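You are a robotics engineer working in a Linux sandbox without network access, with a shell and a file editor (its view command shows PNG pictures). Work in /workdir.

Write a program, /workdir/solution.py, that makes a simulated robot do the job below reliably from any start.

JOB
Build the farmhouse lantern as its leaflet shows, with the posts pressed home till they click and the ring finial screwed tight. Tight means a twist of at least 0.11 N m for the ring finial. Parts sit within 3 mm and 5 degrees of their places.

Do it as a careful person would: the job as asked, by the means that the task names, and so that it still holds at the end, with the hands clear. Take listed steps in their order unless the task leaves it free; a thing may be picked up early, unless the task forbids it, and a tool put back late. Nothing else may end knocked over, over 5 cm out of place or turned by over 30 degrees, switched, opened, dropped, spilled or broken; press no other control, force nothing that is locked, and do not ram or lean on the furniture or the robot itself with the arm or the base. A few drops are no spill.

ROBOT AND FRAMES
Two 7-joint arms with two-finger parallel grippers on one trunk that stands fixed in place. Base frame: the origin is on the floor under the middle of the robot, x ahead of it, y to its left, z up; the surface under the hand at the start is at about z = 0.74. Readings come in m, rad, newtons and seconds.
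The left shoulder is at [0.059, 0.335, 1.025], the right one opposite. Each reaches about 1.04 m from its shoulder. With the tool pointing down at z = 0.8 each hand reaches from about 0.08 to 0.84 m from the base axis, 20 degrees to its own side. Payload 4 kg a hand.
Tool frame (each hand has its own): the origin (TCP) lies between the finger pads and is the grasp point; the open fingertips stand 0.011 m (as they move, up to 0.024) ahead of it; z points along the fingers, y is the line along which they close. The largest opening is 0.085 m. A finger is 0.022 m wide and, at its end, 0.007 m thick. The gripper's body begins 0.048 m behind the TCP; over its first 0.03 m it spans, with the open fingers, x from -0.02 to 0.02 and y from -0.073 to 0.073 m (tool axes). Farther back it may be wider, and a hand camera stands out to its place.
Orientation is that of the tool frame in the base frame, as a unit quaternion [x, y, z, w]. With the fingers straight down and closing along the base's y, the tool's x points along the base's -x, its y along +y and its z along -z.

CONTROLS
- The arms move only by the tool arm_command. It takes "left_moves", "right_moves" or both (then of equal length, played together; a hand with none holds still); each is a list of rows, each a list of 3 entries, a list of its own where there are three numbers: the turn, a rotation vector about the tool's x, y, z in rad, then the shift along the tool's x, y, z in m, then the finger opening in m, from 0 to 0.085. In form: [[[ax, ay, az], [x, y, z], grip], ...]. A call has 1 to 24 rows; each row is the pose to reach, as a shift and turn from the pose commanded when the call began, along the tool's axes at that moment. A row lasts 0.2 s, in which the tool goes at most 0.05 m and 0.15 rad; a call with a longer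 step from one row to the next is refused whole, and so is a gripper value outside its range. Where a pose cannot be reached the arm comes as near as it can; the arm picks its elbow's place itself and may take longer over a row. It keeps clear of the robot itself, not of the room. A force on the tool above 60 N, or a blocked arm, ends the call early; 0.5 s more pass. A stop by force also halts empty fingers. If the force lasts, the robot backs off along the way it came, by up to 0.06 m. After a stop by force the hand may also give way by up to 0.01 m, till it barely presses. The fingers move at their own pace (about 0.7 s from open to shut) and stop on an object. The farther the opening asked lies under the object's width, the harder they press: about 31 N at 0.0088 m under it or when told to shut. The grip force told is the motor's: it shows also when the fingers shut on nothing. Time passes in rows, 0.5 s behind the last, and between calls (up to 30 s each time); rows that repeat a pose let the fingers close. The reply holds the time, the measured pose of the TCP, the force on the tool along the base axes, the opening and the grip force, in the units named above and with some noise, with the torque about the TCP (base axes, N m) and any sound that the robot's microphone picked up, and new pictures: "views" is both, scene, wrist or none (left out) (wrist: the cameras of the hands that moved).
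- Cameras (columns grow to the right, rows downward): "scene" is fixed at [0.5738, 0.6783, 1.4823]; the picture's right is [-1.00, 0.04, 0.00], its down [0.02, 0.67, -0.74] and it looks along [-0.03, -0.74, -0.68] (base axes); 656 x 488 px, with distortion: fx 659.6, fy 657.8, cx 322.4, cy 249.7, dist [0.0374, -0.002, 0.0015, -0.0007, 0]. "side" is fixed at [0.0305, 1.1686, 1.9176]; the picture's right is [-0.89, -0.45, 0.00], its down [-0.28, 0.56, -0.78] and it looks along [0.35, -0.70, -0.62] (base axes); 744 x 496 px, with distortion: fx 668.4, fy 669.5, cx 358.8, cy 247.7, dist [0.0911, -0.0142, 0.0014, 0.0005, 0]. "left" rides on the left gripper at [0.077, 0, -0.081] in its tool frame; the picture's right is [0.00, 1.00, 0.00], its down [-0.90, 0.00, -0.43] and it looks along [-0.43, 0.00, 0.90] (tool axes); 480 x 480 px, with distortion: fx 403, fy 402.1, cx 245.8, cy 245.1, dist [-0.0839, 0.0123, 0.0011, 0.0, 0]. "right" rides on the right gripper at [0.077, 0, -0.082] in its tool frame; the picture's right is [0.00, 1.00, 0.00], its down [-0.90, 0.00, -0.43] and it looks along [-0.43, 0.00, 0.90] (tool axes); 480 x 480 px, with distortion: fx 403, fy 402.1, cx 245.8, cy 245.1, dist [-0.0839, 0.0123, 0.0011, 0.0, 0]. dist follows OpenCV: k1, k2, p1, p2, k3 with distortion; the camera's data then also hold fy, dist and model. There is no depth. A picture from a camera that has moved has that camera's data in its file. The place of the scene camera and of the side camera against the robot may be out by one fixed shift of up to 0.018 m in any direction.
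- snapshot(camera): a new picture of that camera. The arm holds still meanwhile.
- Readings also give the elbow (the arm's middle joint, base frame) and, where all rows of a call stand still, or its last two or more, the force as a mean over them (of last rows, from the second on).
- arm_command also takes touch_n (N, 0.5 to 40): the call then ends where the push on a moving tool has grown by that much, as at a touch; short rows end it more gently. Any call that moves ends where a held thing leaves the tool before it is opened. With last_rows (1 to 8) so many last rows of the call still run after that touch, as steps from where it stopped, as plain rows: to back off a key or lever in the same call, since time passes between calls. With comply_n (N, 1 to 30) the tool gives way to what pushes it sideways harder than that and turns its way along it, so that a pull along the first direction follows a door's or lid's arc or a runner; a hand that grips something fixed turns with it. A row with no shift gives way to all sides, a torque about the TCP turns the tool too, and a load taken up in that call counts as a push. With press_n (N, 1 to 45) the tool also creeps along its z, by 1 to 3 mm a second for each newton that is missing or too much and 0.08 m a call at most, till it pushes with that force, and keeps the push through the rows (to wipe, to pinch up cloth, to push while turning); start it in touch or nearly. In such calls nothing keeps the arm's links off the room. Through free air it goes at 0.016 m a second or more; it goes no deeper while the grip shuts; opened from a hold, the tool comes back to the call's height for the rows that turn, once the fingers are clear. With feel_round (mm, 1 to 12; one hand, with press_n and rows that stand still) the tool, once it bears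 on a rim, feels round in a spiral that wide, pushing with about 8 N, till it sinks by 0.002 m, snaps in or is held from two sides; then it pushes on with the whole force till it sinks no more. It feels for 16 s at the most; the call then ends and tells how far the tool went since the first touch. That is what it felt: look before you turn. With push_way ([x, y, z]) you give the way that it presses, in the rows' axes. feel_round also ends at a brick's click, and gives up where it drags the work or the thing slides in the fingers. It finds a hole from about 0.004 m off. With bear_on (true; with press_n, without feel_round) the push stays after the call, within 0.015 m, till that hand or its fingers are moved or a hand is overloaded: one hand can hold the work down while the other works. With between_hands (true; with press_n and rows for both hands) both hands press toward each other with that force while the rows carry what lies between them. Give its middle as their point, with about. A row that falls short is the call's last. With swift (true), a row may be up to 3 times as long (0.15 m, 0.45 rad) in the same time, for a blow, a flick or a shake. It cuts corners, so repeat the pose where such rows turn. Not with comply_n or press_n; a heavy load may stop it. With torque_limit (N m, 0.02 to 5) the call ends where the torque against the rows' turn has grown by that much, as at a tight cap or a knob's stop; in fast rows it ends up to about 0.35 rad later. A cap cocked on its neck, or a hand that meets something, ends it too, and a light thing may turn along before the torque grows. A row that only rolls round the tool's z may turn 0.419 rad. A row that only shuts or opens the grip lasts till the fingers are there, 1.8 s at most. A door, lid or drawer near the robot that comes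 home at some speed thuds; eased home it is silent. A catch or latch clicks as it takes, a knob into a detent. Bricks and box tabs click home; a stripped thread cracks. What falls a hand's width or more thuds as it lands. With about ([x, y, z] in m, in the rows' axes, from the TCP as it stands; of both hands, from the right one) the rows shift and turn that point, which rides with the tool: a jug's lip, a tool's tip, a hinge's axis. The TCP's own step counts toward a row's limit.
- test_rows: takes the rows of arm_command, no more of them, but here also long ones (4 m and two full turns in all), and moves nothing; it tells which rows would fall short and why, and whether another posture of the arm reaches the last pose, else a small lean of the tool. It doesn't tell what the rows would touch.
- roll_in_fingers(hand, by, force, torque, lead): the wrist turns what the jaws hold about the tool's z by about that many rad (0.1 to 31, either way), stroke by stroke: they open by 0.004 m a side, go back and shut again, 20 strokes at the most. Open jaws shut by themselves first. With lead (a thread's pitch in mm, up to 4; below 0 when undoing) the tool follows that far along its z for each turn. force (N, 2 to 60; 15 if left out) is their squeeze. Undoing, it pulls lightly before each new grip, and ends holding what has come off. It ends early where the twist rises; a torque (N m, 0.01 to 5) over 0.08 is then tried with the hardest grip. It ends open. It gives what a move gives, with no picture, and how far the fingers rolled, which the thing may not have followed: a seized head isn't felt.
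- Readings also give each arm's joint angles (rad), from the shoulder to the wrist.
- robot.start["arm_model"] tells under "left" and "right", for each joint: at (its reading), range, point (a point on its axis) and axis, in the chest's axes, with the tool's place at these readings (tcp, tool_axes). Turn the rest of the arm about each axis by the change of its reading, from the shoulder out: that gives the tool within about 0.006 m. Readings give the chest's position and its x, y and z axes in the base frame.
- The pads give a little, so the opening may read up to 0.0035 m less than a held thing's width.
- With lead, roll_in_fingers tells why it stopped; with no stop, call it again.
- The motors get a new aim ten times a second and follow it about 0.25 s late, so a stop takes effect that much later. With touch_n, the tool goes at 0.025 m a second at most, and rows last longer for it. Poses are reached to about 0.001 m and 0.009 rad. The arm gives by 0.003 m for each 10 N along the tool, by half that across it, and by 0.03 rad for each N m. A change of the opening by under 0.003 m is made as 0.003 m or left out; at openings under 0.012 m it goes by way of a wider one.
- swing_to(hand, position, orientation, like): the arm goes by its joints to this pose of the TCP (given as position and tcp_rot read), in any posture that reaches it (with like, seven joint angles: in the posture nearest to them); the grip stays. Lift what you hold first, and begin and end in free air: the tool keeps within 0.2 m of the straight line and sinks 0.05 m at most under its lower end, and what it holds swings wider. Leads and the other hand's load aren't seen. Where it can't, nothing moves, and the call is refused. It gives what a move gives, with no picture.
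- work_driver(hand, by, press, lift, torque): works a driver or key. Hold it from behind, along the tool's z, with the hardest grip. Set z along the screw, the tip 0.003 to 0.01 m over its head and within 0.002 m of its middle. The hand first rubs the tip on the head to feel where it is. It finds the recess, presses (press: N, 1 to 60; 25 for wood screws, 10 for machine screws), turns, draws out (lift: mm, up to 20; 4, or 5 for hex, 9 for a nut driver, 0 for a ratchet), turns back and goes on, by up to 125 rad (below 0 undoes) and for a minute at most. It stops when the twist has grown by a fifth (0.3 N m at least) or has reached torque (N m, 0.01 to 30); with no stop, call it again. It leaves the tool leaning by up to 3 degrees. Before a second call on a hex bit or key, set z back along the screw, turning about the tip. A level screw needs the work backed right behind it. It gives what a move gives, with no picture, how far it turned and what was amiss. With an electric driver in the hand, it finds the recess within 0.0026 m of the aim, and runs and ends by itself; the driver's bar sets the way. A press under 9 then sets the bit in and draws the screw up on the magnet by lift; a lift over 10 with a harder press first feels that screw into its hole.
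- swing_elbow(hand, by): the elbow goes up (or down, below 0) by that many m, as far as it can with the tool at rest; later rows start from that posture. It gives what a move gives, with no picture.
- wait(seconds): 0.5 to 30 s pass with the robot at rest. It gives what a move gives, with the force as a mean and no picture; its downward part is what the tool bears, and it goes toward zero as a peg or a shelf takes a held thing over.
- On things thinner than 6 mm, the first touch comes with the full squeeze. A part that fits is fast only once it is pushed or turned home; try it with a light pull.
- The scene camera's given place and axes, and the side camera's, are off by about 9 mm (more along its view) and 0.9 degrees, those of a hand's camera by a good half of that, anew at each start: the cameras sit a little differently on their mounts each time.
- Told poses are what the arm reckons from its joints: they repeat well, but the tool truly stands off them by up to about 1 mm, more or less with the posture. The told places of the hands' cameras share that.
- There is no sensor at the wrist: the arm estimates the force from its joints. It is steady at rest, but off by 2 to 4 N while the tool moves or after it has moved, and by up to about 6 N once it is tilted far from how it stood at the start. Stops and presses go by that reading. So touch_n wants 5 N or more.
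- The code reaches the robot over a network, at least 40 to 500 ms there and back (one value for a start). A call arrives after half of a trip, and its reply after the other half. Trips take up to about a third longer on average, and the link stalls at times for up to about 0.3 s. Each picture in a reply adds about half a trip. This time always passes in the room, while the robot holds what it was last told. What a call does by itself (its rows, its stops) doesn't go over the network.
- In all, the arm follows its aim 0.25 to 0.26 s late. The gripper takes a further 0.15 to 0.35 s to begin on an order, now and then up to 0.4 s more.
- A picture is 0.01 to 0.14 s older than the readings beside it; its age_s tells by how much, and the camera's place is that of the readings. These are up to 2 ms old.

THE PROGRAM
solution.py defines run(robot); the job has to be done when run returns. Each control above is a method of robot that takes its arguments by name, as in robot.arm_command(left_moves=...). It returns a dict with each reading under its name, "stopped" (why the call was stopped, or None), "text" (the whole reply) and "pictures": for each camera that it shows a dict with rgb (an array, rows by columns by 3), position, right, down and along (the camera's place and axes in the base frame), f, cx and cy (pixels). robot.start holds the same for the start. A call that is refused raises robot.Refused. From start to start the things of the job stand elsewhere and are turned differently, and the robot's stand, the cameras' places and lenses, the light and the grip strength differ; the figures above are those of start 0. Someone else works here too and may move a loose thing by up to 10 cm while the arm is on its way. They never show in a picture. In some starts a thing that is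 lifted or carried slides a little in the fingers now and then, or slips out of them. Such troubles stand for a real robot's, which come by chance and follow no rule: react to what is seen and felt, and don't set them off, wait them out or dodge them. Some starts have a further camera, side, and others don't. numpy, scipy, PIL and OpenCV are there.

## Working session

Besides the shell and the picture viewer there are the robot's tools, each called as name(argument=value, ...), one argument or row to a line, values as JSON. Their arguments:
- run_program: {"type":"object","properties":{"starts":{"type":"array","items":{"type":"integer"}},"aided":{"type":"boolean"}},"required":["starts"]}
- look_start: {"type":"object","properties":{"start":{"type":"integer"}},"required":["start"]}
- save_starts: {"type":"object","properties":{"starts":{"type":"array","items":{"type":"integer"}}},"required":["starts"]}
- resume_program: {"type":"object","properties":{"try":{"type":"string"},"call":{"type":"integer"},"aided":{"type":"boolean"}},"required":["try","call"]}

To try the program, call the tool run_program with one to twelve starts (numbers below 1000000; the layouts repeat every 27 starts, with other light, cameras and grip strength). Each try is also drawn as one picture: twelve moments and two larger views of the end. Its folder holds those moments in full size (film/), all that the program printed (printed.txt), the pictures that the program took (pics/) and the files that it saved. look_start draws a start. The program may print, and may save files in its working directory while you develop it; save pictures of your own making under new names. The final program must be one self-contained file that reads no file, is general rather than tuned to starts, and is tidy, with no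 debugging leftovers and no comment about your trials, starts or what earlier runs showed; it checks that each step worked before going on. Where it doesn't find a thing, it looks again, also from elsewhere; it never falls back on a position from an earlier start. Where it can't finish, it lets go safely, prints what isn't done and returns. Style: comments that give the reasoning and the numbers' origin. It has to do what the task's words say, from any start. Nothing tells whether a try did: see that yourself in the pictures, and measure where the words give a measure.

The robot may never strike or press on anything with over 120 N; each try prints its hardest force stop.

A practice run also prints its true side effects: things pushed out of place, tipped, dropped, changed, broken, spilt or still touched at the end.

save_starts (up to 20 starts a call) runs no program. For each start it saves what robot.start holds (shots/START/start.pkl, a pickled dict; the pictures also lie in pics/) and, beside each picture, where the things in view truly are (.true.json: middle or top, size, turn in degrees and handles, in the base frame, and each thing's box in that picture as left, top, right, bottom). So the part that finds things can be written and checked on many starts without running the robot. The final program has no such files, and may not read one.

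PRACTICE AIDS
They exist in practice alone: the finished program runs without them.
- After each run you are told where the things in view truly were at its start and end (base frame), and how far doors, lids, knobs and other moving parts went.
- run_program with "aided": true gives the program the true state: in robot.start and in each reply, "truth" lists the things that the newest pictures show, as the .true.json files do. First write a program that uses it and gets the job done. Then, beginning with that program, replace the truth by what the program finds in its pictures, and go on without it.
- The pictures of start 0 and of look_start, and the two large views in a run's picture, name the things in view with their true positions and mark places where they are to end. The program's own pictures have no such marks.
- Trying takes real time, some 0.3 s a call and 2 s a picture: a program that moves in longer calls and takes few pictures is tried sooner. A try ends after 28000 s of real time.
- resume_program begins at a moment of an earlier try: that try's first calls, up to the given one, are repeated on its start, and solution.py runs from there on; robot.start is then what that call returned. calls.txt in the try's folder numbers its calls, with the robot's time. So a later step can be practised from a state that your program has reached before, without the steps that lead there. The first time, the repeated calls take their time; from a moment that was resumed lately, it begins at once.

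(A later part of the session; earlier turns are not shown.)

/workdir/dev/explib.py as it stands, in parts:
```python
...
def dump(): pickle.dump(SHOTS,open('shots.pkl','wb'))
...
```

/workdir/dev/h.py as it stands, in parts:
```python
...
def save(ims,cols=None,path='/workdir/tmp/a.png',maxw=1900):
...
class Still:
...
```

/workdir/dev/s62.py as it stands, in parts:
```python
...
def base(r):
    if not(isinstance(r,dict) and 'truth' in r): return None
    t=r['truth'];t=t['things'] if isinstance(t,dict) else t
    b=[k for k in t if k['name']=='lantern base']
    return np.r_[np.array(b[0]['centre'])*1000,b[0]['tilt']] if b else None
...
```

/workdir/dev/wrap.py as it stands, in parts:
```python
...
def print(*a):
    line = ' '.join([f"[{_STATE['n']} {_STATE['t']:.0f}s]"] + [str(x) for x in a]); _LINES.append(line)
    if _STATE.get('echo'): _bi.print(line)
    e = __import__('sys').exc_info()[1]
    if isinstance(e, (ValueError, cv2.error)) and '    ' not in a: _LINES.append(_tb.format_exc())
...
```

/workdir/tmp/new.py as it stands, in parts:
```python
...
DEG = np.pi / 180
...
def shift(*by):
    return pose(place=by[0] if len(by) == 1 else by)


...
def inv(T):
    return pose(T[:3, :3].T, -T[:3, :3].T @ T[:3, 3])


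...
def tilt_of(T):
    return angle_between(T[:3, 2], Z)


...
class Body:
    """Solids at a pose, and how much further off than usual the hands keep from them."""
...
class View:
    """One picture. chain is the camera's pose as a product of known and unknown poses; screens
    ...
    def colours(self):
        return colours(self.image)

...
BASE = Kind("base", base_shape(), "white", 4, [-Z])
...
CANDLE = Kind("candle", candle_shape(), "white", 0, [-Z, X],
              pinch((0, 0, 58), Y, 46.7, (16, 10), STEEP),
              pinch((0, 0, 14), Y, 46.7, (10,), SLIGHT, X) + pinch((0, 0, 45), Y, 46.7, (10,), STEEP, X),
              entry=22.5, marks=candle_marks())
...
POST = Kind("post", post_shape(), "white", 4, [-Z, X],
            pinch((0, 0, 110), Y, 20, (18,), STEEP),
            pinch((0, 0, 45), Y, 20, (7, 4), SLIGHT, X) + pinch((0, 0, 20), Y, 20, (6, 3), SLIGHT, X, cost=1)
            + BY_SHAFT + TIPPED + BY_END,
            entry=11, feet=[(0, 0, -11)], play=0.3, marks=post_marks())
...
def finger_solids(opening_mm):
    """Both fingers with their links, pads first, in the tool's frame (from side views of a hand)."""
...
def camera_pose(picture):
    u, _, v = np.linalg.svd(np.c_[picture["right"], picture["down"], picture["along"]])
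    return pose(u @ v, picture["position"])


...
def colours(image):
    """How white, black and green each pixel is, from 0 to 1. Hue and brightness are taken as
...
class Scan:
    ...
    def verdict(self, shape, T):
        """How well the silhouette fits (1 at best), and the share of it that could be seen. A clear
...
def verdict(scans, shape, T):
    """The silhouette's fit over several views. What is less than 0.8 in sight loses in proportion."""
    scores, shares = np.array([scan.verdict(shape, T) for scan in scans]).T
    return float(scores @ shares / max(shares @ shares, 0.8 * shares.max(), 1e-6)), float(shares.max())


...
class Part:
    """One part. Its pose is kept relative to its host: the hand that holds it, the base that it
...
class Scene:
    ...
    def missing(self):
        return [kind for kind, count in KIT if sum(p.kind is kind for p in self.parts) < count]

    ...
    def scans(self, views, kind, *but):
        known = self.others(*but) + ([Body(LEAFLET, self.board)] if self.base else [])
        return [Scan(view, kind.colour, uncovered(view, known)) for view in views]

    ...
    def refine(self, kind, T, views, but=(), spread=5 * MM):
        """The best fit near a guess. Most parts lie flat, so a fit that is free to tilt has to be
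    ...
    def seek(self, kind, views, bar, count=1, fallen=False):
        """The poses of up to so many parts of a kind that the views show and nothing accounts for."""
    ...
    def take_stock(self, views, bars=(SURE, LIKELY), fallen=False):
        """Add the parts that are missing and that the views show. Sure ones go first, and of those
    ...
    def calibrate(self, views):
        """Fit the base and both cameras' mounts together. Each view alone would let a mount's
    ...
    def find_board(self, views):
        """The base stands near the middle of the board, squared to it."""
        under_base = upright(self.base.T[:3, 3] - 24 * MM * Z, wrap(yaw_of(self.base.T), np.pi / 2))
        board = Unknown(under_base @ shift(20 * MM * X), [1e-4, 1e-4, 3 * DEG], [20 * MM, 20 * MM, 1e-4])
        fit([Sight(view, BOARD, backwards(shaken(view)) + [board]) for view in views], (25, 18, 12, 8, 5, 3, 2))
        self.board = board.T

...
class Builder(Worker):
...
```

```bash
cd /workdir && cat > dev/rp.py <<'E'
exec(open('/workdir/dev/h.py').read())
import json,os
def load(run,start):
    S=pickle.load(open(f'/workdir/shots/{start}/start.pkl','rb'));W=Builder(Still(S));V={}
    for f in sorted(glob.glob(f'/workdir/runs/{run}/pics/*.json')):
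        n,cam=os.path.basename(f)[:-5].split('_')
        if cam not in('left','right') or int(n)==0: continue
        p=json.load(open(f));p['rgb']=np.array(Image.open(f[:-4]+'png').convert('RGB'));h=getattr(W,cam)
        tool=camera_pose(p)@inv(h.told_mount);v=View(p,[tool,h.mount],[Body(finger_solids(85),tool)]);v.hand=h;V[int(n)]=v
    return W,V
def surveyed(W,V):
    ns=sorted(V);wide=[V[n] for n in ns[:3]];sc=W.scene
    found=sc.seek(BASE,wide,sc.LIKELY);sc.base=Part(BASE,found[0]);sc.parts.append(sc.base)
    views=wide+W.first_views+[V[n] for n in ns[3:7]];a=sc.calibrate(views);sc.find_board(views)
    for v in V.values(): v.chain[1]=v.hand.mount
    return wide,a
def show(sc): print([(p.kind.name,np.round(p.middle,3).tolist(),round(tilt_of(p.T)/DEG)) for p in sc.parts if p.kind.colour=='white' and p.kind is not POST],'missing',[k.name for k in sc.missing()])
E
cat > dev/s67.py <<'E'
exec(open('/workdir/dev/rp.py').read())
W,V=load('036_start361',361);wide,a=surveyed(W,V);sc=W.scene;print(a)
pickle.dump((sc.base.T,sc.board,W.left.mount,W.right.mount),open('/workdir/tmp/c361.pkl','wb'))
T=shift(0.737,-0.105,0.749)
for n in (5,8,28,35,45,53,74,88):
    v=V[n];print(n,v.hand.name,verdict(sc.scans([v],CANDLE),CANDLE.shape,T),sc.refine(CANDLE,T,[v])[1:])
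save([np.hstack([V[n].picture['rgb'],np.repeat((V[n].colours['white']*255).astype(np.uint8)[...,None],3,2)]) for n in (8,53,35,88)],2,maxw=1500)
sc.take_stock(wide);show(sc)
ns=sorted(V);views=[]
for k in range(4):
    views+=[V[n] for n in ns[7+3*k:10+3*k]];sc.take_stock(views,fallen=True);show(sc)
sc.take_stock(views,[sc.POSSIBLE],fallen=True);show(sc)
E
OMP_NUM_THREADS=1 timeout 280 python3 dev/s67.py
```

```text
0.975328947368421
5 right (0.5741513330168245, 0.8017371892929077) (np.float64(0.7650578596484131), np.float64(146.83430112703738))
8 right (0.765661128007055, 0.8991251587867737) (np.float64(0.8246702866825095), np.float64(153.78693719317403))
28 right (0.8045386644665925, 0.8484525680541992) (np.float64(0.8922773293582323), np.float64(124.52080565577104))
35 left (0.4867995157837868, 0.6980758905410767) (np.float64(0.8445540303848514), np.float64(183.29202800165257))
45 left (0.7677682042121887, 1.0) (np.float64(0.8475040535000978), np.float64(174.17978700751019))
53 right (0.8352562720226699, 0.9715536236763) (np.float64(0.8870977500182757), np.float64(142.76565467299065))
74 right (0.40469869971275324, 0.6175307035446167) (np.float64(0.7756867429718134), np.float64(165.17924088115973))
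88 right (0.6556730015756012, 0.8826444149017334) (np.float64(0.8660973094399308), np.float64(158.3898281614321))
[('base', [0.611, -0.016, 0.761], 0), ('top frame', [0.804, -0.347, 0.754], 6), ('candle', [0.738, -0.107, 0.787], 0), ('disc', [0.506, 0.102, 0.761], 0)] missing []
[('base', [0.611, -0.016, 0.761], 0), ('top frame', [0.804, -0.347, 0.754], 6), ('candle', [0.738, -0.107, 0.787], 0), ('disc', [0.506, 0.102, 0.761], 0)] missing []
[('base', [0.611, -0.016, 0.761], 0), ('top frame', [0.804, -0.347, 0.754], 6), ('candle', [0.738, -0.107, 0.787], 0), ('disc', [0.506, 0.102, 0.761], 0)] missing []
[('base', [0.611, -0.016, 0.761], 0), ('top frame', [0.804, -0.347, 0.754], 6), ('candle', [0.738, -0.107, 0.787], 0), ('disc', [0.506, 0.102, 0.761], 0)] missing []
[('base', [0.611, -0.016, 0.761], 0), ('top frame', [0.804, -0.347, 0.754], 6), ('candle', [0.738, -0.107, 0.787], 0), ('disc', [0.506, 0.102, 0.761], 0)] missing []
[('base', [0.611, -0.016, 0.761], 0), ('top frame', [0.804, -0.347, 0.754], 6), ('candle', [0.738, -0.107, 0.787], 0), ('disc', [0.506, 0.102, 0.761], 0)] missing []
```

View /workdir/tmp/a.png

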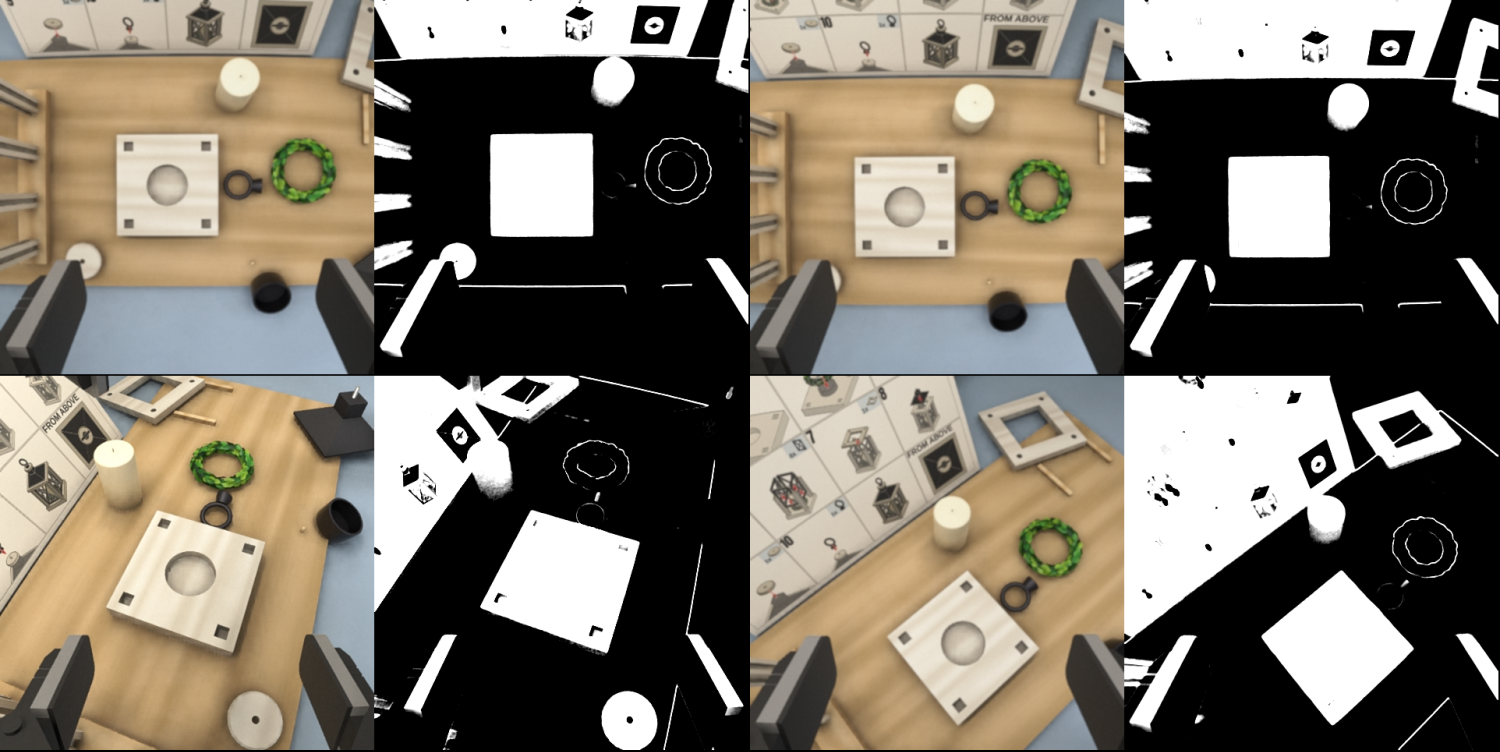

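```bash
cd /workdir && wc -l src/*.py && cat src/f_scene.py
```

```text
   313 src/a_geom.py
   246 src/b_view.py
   289 src/c_parts.py
   361 src/d_arm.py
   186 src/e_find.py
   384 src/f_scene.py
   269 src/g_plan.py
   163 src/h_align.py
   466 src/i_work.py
   355 src/j_job.py
  3032 total


# ------------------------------------------------------------------------------------------
# What is known of the table
# ------------------------------------------------------------------------------------------

class Part:
    """One part. Its pose is kept relative to its host: the hand that holds it, the base that it
    is fitted to, or nothing while it lies loose."""

    def __init__(self, kind, T):
        self.kind, self.host, self.local = kind, None, T
        self.width = 0.0      # between the pads, when it was taken
        self.proof = 0.0      # how well the looks so far bear out which end is its top
        self.anchor = None    # the part that carries it, once it is fitted
        self.place = None     # the middle of its seat, in that part's frame

    @property
    def T(self):
        return self.local if self.host is None else self.host.T @ self.local

    @property
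    def middle(self):
        return apply(self.T, self.kind.shape.middle)

    def pass_to(self, host):
        self.local = self.T if host is None else inv(host.T) @ self.T
        self.host = host

    def settle(self, T):
        """Whatever a fit says, a fitted part sits level and within its play, give or take 0.5 mm."""
        home, play = self.anchor.T @ self.place, self.kind.play + 0.5 * MM
        error = inv(home) @ T
        self.local = inv(self.host.T) @ home @ upright(np.clip(error[:3, 3], -play, play) * [1, 1, 0], yaw_of(error))

    def body(self):
        return Body(self.kind.shape.solids, self.T)


def board_shape():
    """Origin: the middle of the top face. Its rear edge merges with the leaflet's foot."""
    s = Shape()
    s.solid(box(165, 420, -9, 0))
    s.edge((-165, -420, 0), (-165, 420, 0), Z, -X)
    for side in (1, -1):
        s.edge((-165, side * 420, 0), (165, side * 420, 0), Z, side * Y)
    return s


BOARD = board_shape()
# Round the board: the table, the leaflet on its stand, the walls behind it and to its right, and a shelf overhead.
TABLE = [Solid(box(520, 900, -60, -9))]
LEAFLET = [Solid(box(100, 215, -9, -3, 268), box(15, 215, 250, 260, 353))]
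WALLS = [Solid(box(1000, 50, -100, 1500, 0, -660)), Solid(box(50, 1000, -100, 1500, 420)),
         Solid(box(130, 1000, 730, 770, 270))]
# On the board: a pin, the disc's block, the racks of the posts and the panels, and two rails.
FIXTURES = ([Solid(circle(3, 0, -130, -118, 8), circle(3, 8.5, -130, -118, 8)), Solid(box(13.5, 13.5, 0, 8, -125, 118)),
             Solid(box(122.5, 20, 0, 16, -7.5, 190))] + [Solid(box(10, 55, 0, 15, x, 320)) for x in (-105, -40, 25, 90)]
            + [Solid(box(35, 4, 0, 8, 75, y)) for y in (-281, -389)])
TRUNK = [Solid(box(200, 450, 0, 900))]
UNSEEN = [Solid(box(330, 700, 0, 160))]   # as high as a post in its rack
LIFTED = {POST: 4 * MM, DISC: 8 * MM}      # by the rack and the block
KIT = [(FRAME, 1), (ROOF, 1), (WREATH, 1), (CANDLE, 1), (PANEL, 4), (POST, 4), (HOLDER, 1), (DISC, 1), (FINIAL, 1)]


def shaken(view, turn_sigma=0.08 * DEG, shift_sigma=0.6 * MM):
    """A view's chain with the error of the arm's told pose as an unknown."""
    return [view.chain[0], Unknown(np.eye(4), turn_sigma, shift_sigma)] + view.chain[1:]


# A fitted pose, the share of its edges that the pictures show, and how much edge there should be.
Fit = namedtuple("Fit", "T edges length")


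class Scene:
    # Silhouette and edges score up to 1 each. Together, parts in place score 1.3 to 2, or less when
    # half hidden; a part of another kind scores up to 1.3, and chance fits stay under 0.95.
    SURE, LIKELY, POSSIBLE = 1.45, 1.15, 0.95
    CELL = 0.05

    def __init__(self, table_height):
        self.board = shift(0.6, 0, table_height + 9 * MM)
        self.base = None
        self.parts = []
        self.wary, self.last_seen = True, None

    def loose(self, kind=None):
        return [p for p in self.parts if p.host is None and p is not self.base and kind in (None, p.kind)]

    def fitted(self, *kinds):
        return [p for p in self.parts if p.host is self.base and (p.kind in kinds or not kinds)]

    def missing(self):
        return [kind for kind, count in KIT if sum(p.kind is kind for p in self.parts) < count]

    def others(self, *but):
        return [p.body() for p in self.parts if p not in but]

    def obstacles(self, *but):
        """All that a hand has to keep off. While a part is missing it may be anywhere on the table."""
        parts = [Body(p.kind.shape.solids, p.T, 2 * MM if p.host is None else 0) for p in self.parts if p not in but]
        fixed = [Body(TABLE + BOARD.solids, self.board), Body(LEAFLET, self.board, 8 * MM),
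                 Body(WALLS, self.board, 20 * MM), Body(FIXTURES, self.board, 1.5 * MM), Body(TRUNK, np.eye(4))]
        return parts + fixed + [Body(UNSEEN, self.board)] * self.wary

    def scans(self, views, kind, *but):
        known = self.others(*but) + ([Body(LEAFLET, self.board)] if self.base else [])
        return [Scan(view, kind.colour, uncovered(view, known)) for view in views]

    def keen_scan(self, view, kind):
        """A scan that also shows a part in front of parts of another colour: those may hide it, but if
        its colour shows on them, it lies in front. The white base shows only round holder and wreath."""
        known, white = uncovered(view, [Body(LEAFLET, self.board)]), kind.colour == self.base.kind.colour
        mat = self.fitted(HOLDER, WREATH) * white
        for part in set(self.parts) - set(mat):
            shown = view.colours[kind.colour] * (part.kind.colour != kind.colour)
            if part is self.base and white:
                shown = 1 - grown(uncovered(view, [p.body() for p in mat]), 5)
            known = known * np.maximum(uncovered(view, [part.body()]), shown)
        return Scan(view, kind.colour, known)

    def resting(self, kind, T):
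        """The pose, moved up or down to lie on the board or the table."""
        corners = apply(T, kind.shape.corners)
        across = np.abs(apply(inv(self.board), corners)[:, :2])
        on_board = (across < BOARD.corners.max(0)[:2]).all(1) | (self.base is None)
        lift = (self.board[2, 3] - np.where(on_board, 0, 9 * MM) - corners[:, 2]).max()
        return raised(T, lift + (LIFTED.get(kind, 0) if tilt_of(T) < 0.3 else 0))

    def guesses(self, kind, scans, rests, centre, radius):
        """Where the silhouettes of a kind fit the views best, over all places and turns."""
        shape, found = kind.shape, []
        steps = np.arange(-radius, radius + 1e-6, self.CELL)
        cells = [centre + [x, y, 0] for x in steps for y in steps if 0.25 < centre[0] + x < self.board[0, 3] + 0.35]
        for rest in rests:
            lying = rest @ shift(-shape.middle)
            period = 2 * np.pi if tilt_of(rest) > 0.3 else 2 * np.pi / kind.turns if kind.turns else 1e-3
            # Turn in steps that move the outermost point by 5 mm.
            count = int(np.ceil(period * norm(apply(lying, shape.corners)[:, :2]).max() / (5 * MM)))
            for cell in cells:
                first = self.resting(kind, upright(cell) @ lying)
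                for scan in scans:
                    if scan.promising(shape, first, 0.6 * self.CELL):
                        turned = [turn_about(cell, Z * period * k / count) @ first for k in range(count)]
                        found += sorted((scan.slide(shape, T, 0.6 * self.CELL) for T in turned),
                                        key=lambda f: -f[0])[:2]
        distinct = []
        for score, T in sorted(found, key=lambda f: -f[0]):
            if score > 0.25 and all(not self.alike(kind, T, other) for other in distinct):
                distinct.append(T)
        return distinct

    @staticmethod
    def alike(kind, A, B, distance=8 * MM, angle=20 * DEG):
        return (norm(apply(A, kind.shape.middle) - apply(B, kind.shape.middle)) < distance
                and apart(kind.nearest(A, B), B)[1] < angle)

    def fitting(self, kind, T, views, others, spread, lean):
        """Fit a loose part's edges, starting from a guess."""
        middle = apply(T, kind.shape.middle)
        moved = Unknown(shift(middle), [lean, lean, 10 * DEG], [spread, spread, 0.7 * MM + lean * 0.02])
        chain = [moved, shift(-middle) @ T]
        sights = [Sight(view, kind.shape, backwards(shaken(view)) + chain, others) for view in views]
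        sights = [sight for sight in sights if len(sight.samples) > 10]
        if not sights:
            return Fit(T, 0.0, 1.0)
        first = np.clip(max(1.2 * spread * s.view.focal[0] / norm(s.view.T[:3, 3] - middle) for s in sights), 4, 20)
        fit(sights, np.geomspace(first, 1.5, 8))
        return Fit(product(chain), agreement(sights, 1.5),
                   sum(sight.vote.sum() for sight in sights if len(sight.samples)))

    def refine(self, kind, T, views, but=(), spread=5 * MM):
        """The best fit near a guess. Most parts lie flat, so a fit that is free to tilt has to be
        clearly better. Edges that run side by side can trap a fit, so a poor one starts anew."""
        others, middle = self.others(*but), apply(T, kind.shape.middle)
        best = self.fitting(kind, T, views, others, spread, spread * 1.2 * DEG / MM)
        down = min((rest[2, :3] for rest in kind.rests), key=lambda up: angle_between(T[:3, :3] @ up, Z))
        flat = self.resting(kind, turn_about(middle, rotvec(swing(T[:3, :3] @ down, Z))) @ T)
        on_fixture = (tilt_of(flat) > 30 * DEG
                      and Room([Body(FIXTURES, self.board)]).gap(kind.shape.solids, flat, 0.0) < -2 * MM)
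        if apart(flat, T)[1] < 12 * DEG and abs(apply(flat, kind.shape.middle) - middle)[2] < 8 * MM and not on_fixture:
            bonus, radius = 0.06, norm((apply(flat, kind.shape.corners) - middle)[:, :2]).max()
            steps = [shift(4 * MM * np.array(way)) for way in ((0, 0, 0), X, -X, Y, -Y)]
            steps += [turn_about(middle, Z * by * MM / radius) for by in (5, -5, 10)]
            for step in steps:
                again = self.fitting(kind, step @ flat, views, others, min(spread, 3 * MM), 0.2 * DEG)
                if again.edges + bonus > best.edges:
                    best, bonus = again, -0.06
                if best.edges > 0.85:
                    break
        return best

    def refine_askew(self, kind, T, views, but=(), spread=5 * MM):
        """As refine, but a part that fits poorly may also lie across the board's edge or lean on
        something. With so many guesses, false fits agree by up to 0.75. What stands in a rack can't
        lean, and a panel seen edge-on always fits poorly. A post seen end-on has an edge every 4 mm,
        so its fit may be trapped further aside, or turned far otherwise."""
        best, others = self.refine(kind, T, views, but, spread), self.others(*but)

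        def best_of(start, turns):
            starts = [self.resting(kind, turn_about(apply(start, kind.shape.middle), by * DEG) @ start) for by in turns]
            return max((self.fitting(kind, S, views, others, 4 * MM, 8 * DEG) for S in starts),
                       key=lambda found: found.edges)

        if kind is POST and best.edges < 0.8:
            guesses = [T @ turn(Z * by * DEG) for by in (30, -30)]
            guesses += [shift(5 * MM * level(way * DEG)) @ T for way in range(45, 360, 90) if best.edges < 0.7]
            best = max([best] + [self.refine(kind, S, views, but, spread) for S in guesses], key=lambda f: f.edges)
        if best.edges > (0.45 if kind in (POST, PANEL) and tilt_of(best.T) < 5 * DEG else 0.8):
            return best
        leaning = best_of(best.T, [by * level(way * DEG) for by in (15, 30) for way in range(0, 360, 45)])
        leaning = best_of(leaning.T, [by * Z for by in (0, 10, -10, 20, -20)])
        return leaning if leaning.edges > max(best.edges + 0.12, 0.78) else best

    def way_round(self, part, views):
        """Over 0 if a part's marks show where its pose puts them, under 0 if they show with its ends swapped."""
        kind, others, balance = part.kind, self.others(part), 0.0
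        for view in views:
            T = self.fitting(kind, part.T, [view], others, 1.5 * MM, 1 * DEG).T
            for sign, way in ((1, T), (-1, kind.upended(T))):
                hits, expected = Sight(view, kind.marks, backwards(view.chain) + [way], others).matched(1.2)
                balance += sign * (hits - expected / 2)
        return balance

    def coloured(self, part, T, views):
        """Whether a part at this pose has its colour wherever it is in sight. Of a true one 0.65 has, or more."""
        points = apply(T, np.vstack([(solid.points + solid.middle) / 2 for solid in part.kind.shape.solids]))
        seen = []
        for view in views:
            pixels = view.project(points)
            in_sight = ~view.hidden(points, self.others(part)) & view.inside(pixels)
            seen.append(sample(view.colours[part.kind.colour], pixels)[in_sight])
        return np.concatenate(seen + [[0.5]]).mean() > 0.3

    def gone(self, part, view):
        """Whether a view shows plainly that a part is not where it was."""
        score, share = verdict(self.scans([view], part.kind, part), part.kind.shape, part.T)
        return (share > 0.6 and score < 0.2
                and self.fitting(part.kind, part.T, [view], self.others(part), 2 * MM, 2 * DEG).edges < 0.35)

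    def stray(self, kind, views, scans, centre, reach):
        """The best fit near a point of a part that may lie anyhow, so long as something bears it; or None.
        Of two fits that agree alike, the one that accounts for more edges is the true one, or else
        the more upright one. Flat parts look the same upside down."""
        others, shape = self.others(), kind.shape
        room = Room(others + [Body(TABLE + BOARD.solids + FIXTURES, self.board)])

        def borne(T):
            return (room.gap(shape.solids, T, 20 * MM) < 8 * MM
                    and room.distances(apply(T, shape.corners)).min() > -8 * MM)

        def best_of(starts, known=()):
            fits = [self.fitting(kind, T, views, others, 4 * MM, 6 * DEG)
                    for T in starts if len(kind.rests) > 1 or T[2, 2] > 0]
            fits = [found for found in fits if found.edges > 0.5 and borne(found.T)] + list(known)
            longest = max((found.length for found in fits), default=1.0)
            return max(fits, default=None, key=lambda found: (found.edges - 0.4) * found.length / longest
                       + 0.5 * verdict(scans, shape, found.T)[0] + 0.05 * found.T[2, 2])

        # A silhouette hardly tells one end from the other, or how a part is turned about its own axis.
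        best = best_of(way for T in tumbled(scans, kind, centre, reach, 8) for way in (T, kind.upended(T)))
        return best and best_of((best.T @ turn(Z * by * DEG) for by in (0, 15, -15, 30, -30)), [best])

    def strays(self, kind, views):
        """Parts that lie on or against other things, wherever their colour clumps over the table: how well
        silhouette and edges fit, and the pose. Being so free, such fits agree 0.08 better by chance."""
        x, z, size = self.board[0, 3], self.board[2, 3], np.ptp(kind.shape.corners, axis=0).max()
        grid = lattice(*(np.arange(low, high, 8 * MM)
                         for low, high in ((0.25, x + 0.25), (-0.6, 0.6), (z - 5 * MM, z + 0.26))))
        scans = [self.keen_scan(view, kind) for view in views]
        fits = [self.stray(kind, views, scans, centre, max(24 * MM, 0.3 * size))
                for centre in clumps(scans, grid, size, 3)]
        return [(verdict(scans, kind.shape, found.T)[0], found.edges - 0.08, found.T)
                for found in fits if found and found.edges > 0.6]

    def seek(self, kind, views, bar, count=1, fallen=False):
        """The poses of up to so many parts of a kind that the views show and nothing accounts for."""
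        rests = kind.rests if fallen or kind is FINIAL else kind.rests[:1]
        scans = self.scans(views, kind)
        fits = [self.refine(kind, self.resting(kind, T), views)
                for T in self.guesses(kind, scans, rests, self.board[:3, 3], 0.65)[:2 * count + 3]]
        judged = [(verdict(scans, kind.shape, T)[0], edges, T) for T, edges, _ in fits]
        if fallen and sum(score > 0.6 and edges > 0.8 for score, edges, _ in judged) < count:
            judged += self.strays(kind, views)
        judged = [(score + edges, T)
                  for score, edges, T in judged if score > 0.45 and edges > 0.35 and score + edges > bar]
        found, known = [], [p.T for p in self.parts if p.kind is kind]
        for _, T in sorted(judged, key=lambda j: -j[0]):
            if all(Room([Body(kind.shape.solids, other)]).gap(kind.shape.solids, T, MM) > -MM
                   for other in known + found):
                found.append(T)
        return found[:count]

    def take_stock(self, views, bars=(SURE, LIKELY), fallen=False):
        """Add the parts that are missing and that the views show. Sure ones go first, and of those
        the large ones, so that their pixels are accounted for before the others are looked for."""
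        for bar in bars:
            for kind, count in KIT:
                lacking = count - sum(p.kind is kind for p in self.parts)
                if lacking:
                    self.parts += [Part(kind, T) for T in self.seek(kind, views, bar, lacking, fallen)]

    def levelled(self, T):
        """A pose of the base, set flat on the board, with its x axis the one that points ahead."""
        return upright([*T[:2, 3], self.board[2, 3] + 24 * MM], wrap(yaw_of(T), np.pi / 2))

    def calibrate(self, views):
        """Fit the base and both cameras' mounts together. Each view alone would let a mount's
        error pass for a shift of the base; views from several sides tell the two apart. From afar
        a camera's turn and shift look much the same, so then its own hand's pads join in."""
        base = Unknown(self.levelled(self.base.T), [0.05 * DEG, 0.05 * DEG, 3 * DEG], [10 * MM, 10 * MM, 3 * MM])
        mounts = {view.hand: Unknown(view.hand.mount, 0.6 * DEG, 6 * MM) for view in views}
        pads = {hand: Unknown(np.eye(4), 0.1 * DEG, 0.25 * MM) for hand in mounts}
        for view in views:
            view.chain[1] = mounts[view.hand]
        far = [Sight(view, BASE.shape, backwards(shaken(view, 0.05 * DEG, 0.5 * MM)) + [base]) for view in views]
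        fit(far, np.geomspace(20, 2, 8))
        near = [Sight(View(view.picture, view.chain), PADS, [Inverse(mounts[view.hand]), pads[view.hand]])
                for view in views]
        fit(far + near, np.geomspace(24, 1.5, 12))
        for view in views:
            view.hand.mount = view.chain[1] = mounts[view.hand].T
        self.base.local = base.T
        return min(agreement(far), agreement(near))

    def find_board(self, views):
        """The base stands near the middle of the board, squared to it."""
        under_base = upright(self.base.T[:3, 3] - 24 * MM * Z, wrap(yaw_of(self.base.T), np.pi / 2))
        board = Unknown(under_base @ shift(20 * MM * X), [1e-4, 1e-4, 3 * DEG], [20 * MM, 20 * MM, 1e-4])
        fit([Sight(view, BOARD, backwards(shaken(view)) + [board]) for view in views], (25, 18, 12, 8, 5, 3, 2))
        self.board = board.T

    def lantern_guesses(self, views):
        """Poses from which to fit the lantern: where it was, round about there, since its many
        upright edges can trap a fit, and where its silhouette shows."""
        here, built = self.levelled(self.base.T), [self.base] + self.fitted()
        yield here
        yield from (here @ upright(10 * MM * level(k * np.pi / 3), yaw * DEG) for yaw in (0, -7, 7) for k in range(6))
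        shape = Shape()
        for part in built:
            for solid in part.kind.shape.solids:
                shape.solid(apply(inv(self.base.T) @ part.T, solid.corners) / MM)
        kind = Kind("lantern", shape, "any", 4, [-Z])
        yield from self.guesses(kind, self.scans(views, kind, *built), [turn(Z * (yaw_of(here) - np.pi / 4))],
                                here[:3, 3], 0.1)[:12]

    def follow_lantern(self, views):
        """Fit the base anew, with all that is built on it. False if it isn't to be seen."""
        best, found = 0.65, None
        for guess in self.lantern_guesses(views):
            base = Unknown(self.levelled(guess), [0.05 * DEG, 0.05 * DEG, 5 * DEG], [10 * MM, 10 * MM, 1 * MM])
            chains = {self.base: [base], **{part: [base, part.local] for part in self.fitted()}}
            bodies = {part: Body(part.kind.shape.solids, product(chains.get(part, [part.T]))) for part in self.parts}
            eyes = [backwards(shaken(view)) for view in views]
            sights = [Sight(view, part.kind.shape, eye + chain, [body for p, body in bodies.items() if p is not part])
                      for part, chain in chains.items() if part.kind.colour == "white"
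                      for view, eye in zip(views, eyes)]
            fit(sights, np.geomspace(12, 1.5, 8))
            if agreement(sights) > best:
                best, found = agreement(sights), base.T
            if best > 0.8:
                break
        if found is not None:
            self.base.local = found
        return found is not None

    def bare_spots(self, view, count=3):
        """Places on the board with room round them, on which a picture shows nothing, not even a shadow's edge."""
        grid = apply(self.board,
                     [(x, y, 0) for x in np.arange(-0.12, 0.121, 0.02) for y in np.arange(-0.38, 0.381, 0.02)])
        # A hand needs 40 mm beside the lantern, and can't reach what lies behind it.
        lantern = Body([Solid(box(210, 110, -24, 200, 100))], self.levelled(self.base.T))
        room = Room(self.others() + [Body(FIXTURES, self.board), lantern])
        room = room.distances(grid + 10 * MM * Z).min(1)
        light = cv2.GaussianBlur(np.log(view.image.mean(2) + 6), (0, 0), 1.0)
        edges = cv2.morphologyEx(light, cv2.MORPH_GRADIENT, np.ones((5, 5)))
        pixels = view.project(grid[:, None] + np.vstack([circle(r, 0, count=24) for r in (3, 8, 13, 18, 23)]) * MM)
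        cost = (sample(edges, pixels).max(1) / 0.03 + np.maximum(0.07 - room, 0) / 0.008
                + np.maximum(grid[:, 0] - 0.6, 0) / 0.06)
        spots = []
        for k in np.argsort(cost):
            if room[k] > 0.03 and view.inside(pixels[k]).all() and all(norm(grid[k] - spot) > 0.05 for spot in spots):
                spots.append(grid[k])
        return spots[:count]
```

```bash
cd /workdir && cat src/e_find.py && cat dev/rp.py dev/s67.py
```

```text
# ------------------------------------------------------------------------------------------
# Finding parts by their colour and their silhouette
# ------------------------------------------------------------------------------------------

def ramp(x, zero, one):
    return np.clip((x - zero) / (one - zero), 0, 1)


def colours(image):
    """How white, black and green each pixel is, from 0 to 1. Hue and brightness are taken as
    logarithms against the wooden board in the same picture, which cancels the camera's cast
    and exposure. Against the board the table is 0.65 less warm and the white parts 0.35 less."""
    r, g, b = np.log(image + 6).transpose(2, 0, 1)
    warm, red, light = r - b, r - g, (r + g + b) / 3
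    lit = light > np.percentile(light, 90) - 0.9
    wood = lit & (warm > 0.33) & (red > 0.1)
    ground = wood | (lit & (warm < -0.08))
    green = ramp(g - np.maximum(r, b), 0.0, 0.1) * ramp(g - (r + b) / 2, 0.1, 0.18)
    warm = warm - (np.median(warm[wood]) if wood.mean() > 0.03 else 0.48)
    red = red - (np.median(red[wood]) if wood.mean() > 0.03 else 0.17)
    light = light - np.median(light[ground] if ground.mean() > 0.05 else light[lit])
    no_wood, no_table = ramp(red, -0.035, -0.075), ramp(warm, -0.56, -0.47)
    # Black faces that mirror the lamps are nearly as bright as the table in the shade.
    black = np.maximum(ramp(light, -0.85, -1.15),
                       no_wood * ramp(light, -0.42 + 0.15 * no_table, -0.62 + 0.15 * no_table))
    white = no_wood * no_table * ramp(light, -0.8, -0.55)
    return {"white": white * (1 - green), "black": black * (1 - green), "green": green,
            "any": np.maximum.reduce([white, black, green])}


def silhouette(view, solids, T, size, corner=(0, 0), scale=1.0):
    """A mask of the pixels that solids cover, in a window of the picture at some scale."""
    mask = np.zeros((size[1], size[0]), np.uint8)
    points = apply(inv(view.T) @ T, np.vstack([solid.corners for solid in solids]))
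    pixels = np.round(((view.pixels(points) + 0.5 - corner) * scale - 0.5) * 8).astype(np.int32)
    first = 0
    for solid in solids:
        these = slice(first, first + len(solid.corners))
        first = these.stop
        if points[these, 2].max() > 0.01:
            cv2.fillConvexPoly(mask, cv2.convexHull(pixels[these]), 1, cv2.LINE_8, 3)
    return mask


def grown(mask, by):
    return cv2.dilate(mask, cv2.getStructuringElement(cv2.MORPH_ELLIPSE, (2 * by + 1, 2 * by + 1)))


def uncovered(view, bodies):
    """1 for the pixels that none of these bodies comes near, else 0."""
    covered = sum((silhouette(view, body.solids, body.T, view.size) for body in bodies),
                  np.zeros(view.size[::-1], np.uint8))
    return 1 - grown((covered > 0).astype(np.uint8), 2).astype(np.float32)


class Scan:
    """What one view says about a colour: +1 where it shows, -1 where it doesn't, and 0 where it
    isn't known, since the robot or something that is accounted for stands there."""

    GRAIN = 1.5 * MM   # the size of a pixel at which silhouettes are compared

    def __init__(self, view, colour, known):
        self.view, self.known = view, (known * uncovered(view, view.screens)).astype(np.float32)
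        self.signs = (2 * view.colours[colour].astype(np.float32) - 1) * self.known

    def window(self, image, corner, size, scale):
        M = np.array([[1, 0, corner[0] * scale], [0, 1, corner[1] * scale]]) / scale + [[0, 0, 0.5 / scale - 0.5]] * 2
        return cv2.warpAffine(image, M, tuple(size), flags=cv2.INTER_LINEAR | cv2.WARP_INVERSE_MAP)

    def template(self, shape, T):
        """Weights that sum to 1/2 inside the silhouette and to -1/2 in a band round it."""
        points = apply(inv(self.view.T) @ T, shape.corners)
        pixels = self.view.pixels(points)
        if points[:, 2].min() < 0.03 or (pixels.max(0) < 0).any() or (pixels.min(0) > self.view.size).any():
            return None
        scale = min(1.0, points[:, 2].mean() / self.view.focal[0] / self.GRAIN)
        corner = pixels.min(0) - 6 / scale
        size = (np.ptp(pixels, axis=0) * scale + 12).astype(int)
        inner = silhouette(self.view, shape.solids, T, size, corner, scale)
        band = grown(inner, 4) - grown(inner, 1)
        return (inner / inner.sum() - band / band.sum()).astype(np.float32) / 2, corner, size, scale

    def verdict(self, shape, T):
        """How well the silhouette fits (1 at best), and the share of it that could be seen. A clear
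        band counts only as far as the inside shows too."""
        made = self.template(shape, T)
        if made is None:
            return 0.0, 0.0
        weights, *frame = made
        known = self.window(self.known, *frame)
        inside, both = (np.maximum(weights, 0) * known).sum(), (np.abs(weights) * known).sum()
        share = min(both, 2.5 * inside)
        return float((weights * self.window(self.signs, *frame)).sum() * share / max(both, 1e-6)), float(share)

    def slide(self, shape, T, reach):
        """The best score within reach of a pose, sliding on the level, and the pose that has it."""
        made = self.template(shape, T)
        if made is None:
            return 0.0, T
        weights, corner, size, scale = made
        rim = int(reach / self.GRAIN)
        area = self.window(self.signs, corner - rim / scale, size + 2 * rim, scale)
        _, score, _, best = cv2.minMaxLoc(cv2.matchTemplate(area, weights, cv2.TM_CCORR))
        middle = apply(T, shape.middle)
        moved = self.view.on_plane(self.view.project(middle) + (np.array(best) - rim) / scale, middle[2])[0]
        return score, shift(moved - middle) @ T

    def scores(self, shape, T, moves):
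        """The score after each of these small shifts of a pose."""
        made = self.template(shape, T)
        if made is None:
            return np.zeros(len(moves))
        weights, corner, size, scale = made
        middle = apply(T, shape.middle)
        steps = (self.view.project(middle + moves) - self.view.project(middle)) * scale
        rim = min(int(np.abs(steps).max()) + 1, 60)
        area = self.window(self.signs, corner - rim / scale, size + 2 * rim, scale)
        return sample(cv2.matchTemplate(area, weights, cv2.TM_CCORR), steps + rim)

    def promising(self, shape, T, reach):
        """Whether there is enough of the colour near a pose to make up half the silhouette."""
        made = self.template(shape, T)
        if made is None:
            return False
        weights, corner, size, scale = made
        rim = int(reach / self.GRAIN) + (size.max() - size) // 2
        area = self.window(self.signs, corner - rim / scale, size + 2 * rim, scale)
        return (area > 0).sum() > 0.45 * (weights > 0).sum()


def verdict(scans, shape, T):
    """The silhouette's fit over several views. What is less than 0.8 in sight loses in proportion."""
    scores, shares = np.array([scan.verdict(shape, T) for scan in scans]).T
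    return float(scores @ shares / max(shares @ shares, 0.8 * shares.max(), 1e-6)), float(shares.max())


def lattice(*steps):
    return np.stack(np.meshgrid(*steps, indexing="ij"), -1)


def clumps(scans, grid, size, count):
    """The middles of the largest clumps of a grid's points at which two or more views show the
    colour and none denies it."""
    votes = np.zeros(grid.shape[:3])
    for scan in scans:
        pixels = scan.view.project(grid)
        signs = sample(grown(cv2.blur(scan.signs, (3, 3)), 3), pixels) * scan.view.inside(pixels)
        votes += np.minimum(signs, 3 * signs)
    hull, found = np.clip(votes - 1.2, 0, 2), []
    cells = max(3, int(size / norm(grid[1, 0, 0] - grid[0, 0, 0])))
    for _ in range(count):
        peak = grid[np.unravel_index(uniform_filter(hull, cells).argmax(), hull.shape)]
        near = hull * (norm(grid - peak) < size)
        if near.sum() > 5:
            found.append(np.average(grid.reshape(-1, 3), 0, near.ravel()))
        hull = hull - near
    return found


def tumbled(scans, kind, centre, reach, count):
    """The poses near a point, turned anyhow, whose silhouettes fit best: 600 turns at random, and
    then the best of them again with smaller and smaller changes. The best level ones go with them."""
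    shape, dice, cube = kind.shape, np.random.default_rng(0), lattice(*[np.linspace(-1, 1, 13)] * 3).reshape(-1, 3)

    def placed(T, reach):
        scores = np.mean([scan.scores(shape, T, cube * reach) for scan in scans], 0) - 0.01 * norm(cube)
        return scores.max(), shift(cube[scores.argmax()] * reach) @ T

    def best_of(found):
        best = []
        for score, T in sorted(found, key=lambda f: -f[0]):
            if len(best) < count and all(apart(T, other)[1] > 12 * DEG for _, other in best):
                best.append((score, T))
        return best

    best = best_of([placed(pose(axes, centre) @ shift(-shape.middle), reach)
                    for axes in Rotation.random(600, dice).as_matrix()])
    for spread in (10, 6, 3):
        best = best_of(best + [placed(turn_about(apply(T, shape.middle), dice.normal(0, spread * DEG, 3)) @ T, 12 * MM)
                               for _, T in best for _ in range(10)])
    for rest in kind.rests:
        best += best_of([placed(upright(centre, yaw * DEG) @ rest @ shift(-shape.middle), reach)
                         for yaw in range(0, 360, 8)])[:2]
    return [T for _, T in best]
exec(open('/workdir/dev/h.py').read())
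import json,os
def load(run,start):
    S=pickle.load(open(f'/workdir/shots/{start}/start.pkl','rb'));W=Builder(Still(S));V={}
    for f in sorted(glob.glob(f'/workdir/runs/{run}/pics/*.json')):
        n,cam=os.path.basename(f)[:-5].split('_')
        if cam not in('left','right') or int(n)==0: continue
        p=json.load(open(f));p['rgb']=np.array(Image.open(f[:-4]+'png').convert('RGB'));h=getattr(W,cam)
        tool=camera_pose(p)@inv(h.told_mount);v=View(p,[tool,h.mount],[Body(finger_solids(85),tool)]);v.hand=h;V[int(n)]=v
    return W,V
def surveyed(W,V):
    ns=sorted(V);wide=[V[n] for n in ns[:3]];sc=W.scene
    found=sc.seek(BASE,wide,sc.LIKELY);sc.base=Part(BASE,found[0]);sc.parts.append(sc.base)
    views=wide+W.first_views+[V[n] for n in ns[3:7]];a=sc.calibrate(views);sc.find_board(views)
    for v in V.values(): v.chain[1]=v.hand.mount
    return wide,a
def show(sc): print([(p.kind.name,np.round(p.middle,3).tolist(),round(tilt_of(p.T)/DEG)) for p in sc.parts if p.kind.colour=='white' and p.kind is not POST],'missing',[k.name for k in sc.missing()])
exec(open('/workdir/dev/rp.py').read())
W,V=load('036_start361',361);wide,a=surveyed(W,V);sc=W.scene;print(a)
pickle.dump((sc.base.T,sc.board,W.left.mount,W.right.mount),open('/workdir/tmp/c361.pkl','wb'))
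T=shift(0.737,-0.105,0.749)
for n in (5,8,28,35,45,53,74,88):
    v=V[n];print(n,v.hand.name,verdict(sc.scans([v],CANDLE),CANDLE.shape,T),sc.refine(CANDLE,T,[v])[1:])
save([np.hstack([V[n].picture['rgb'],np.repeat((V[n].colours['white']*255).astype(np.uint8)[...,None],3,2)]) for n in (8,53,35,88)],2,maxw=1500)
sc.take_stock(wide);show(sc)
ns=sorted(V);views=[]
for k in range(4):
    views+=[V[n] for n in ns[7+3*k:10+3*k]];sc.take_stock(views,fallen=True);show(sc)
sc.take_stock(views,[sc.POSSIBLE],fallen=True);show(sc)
```

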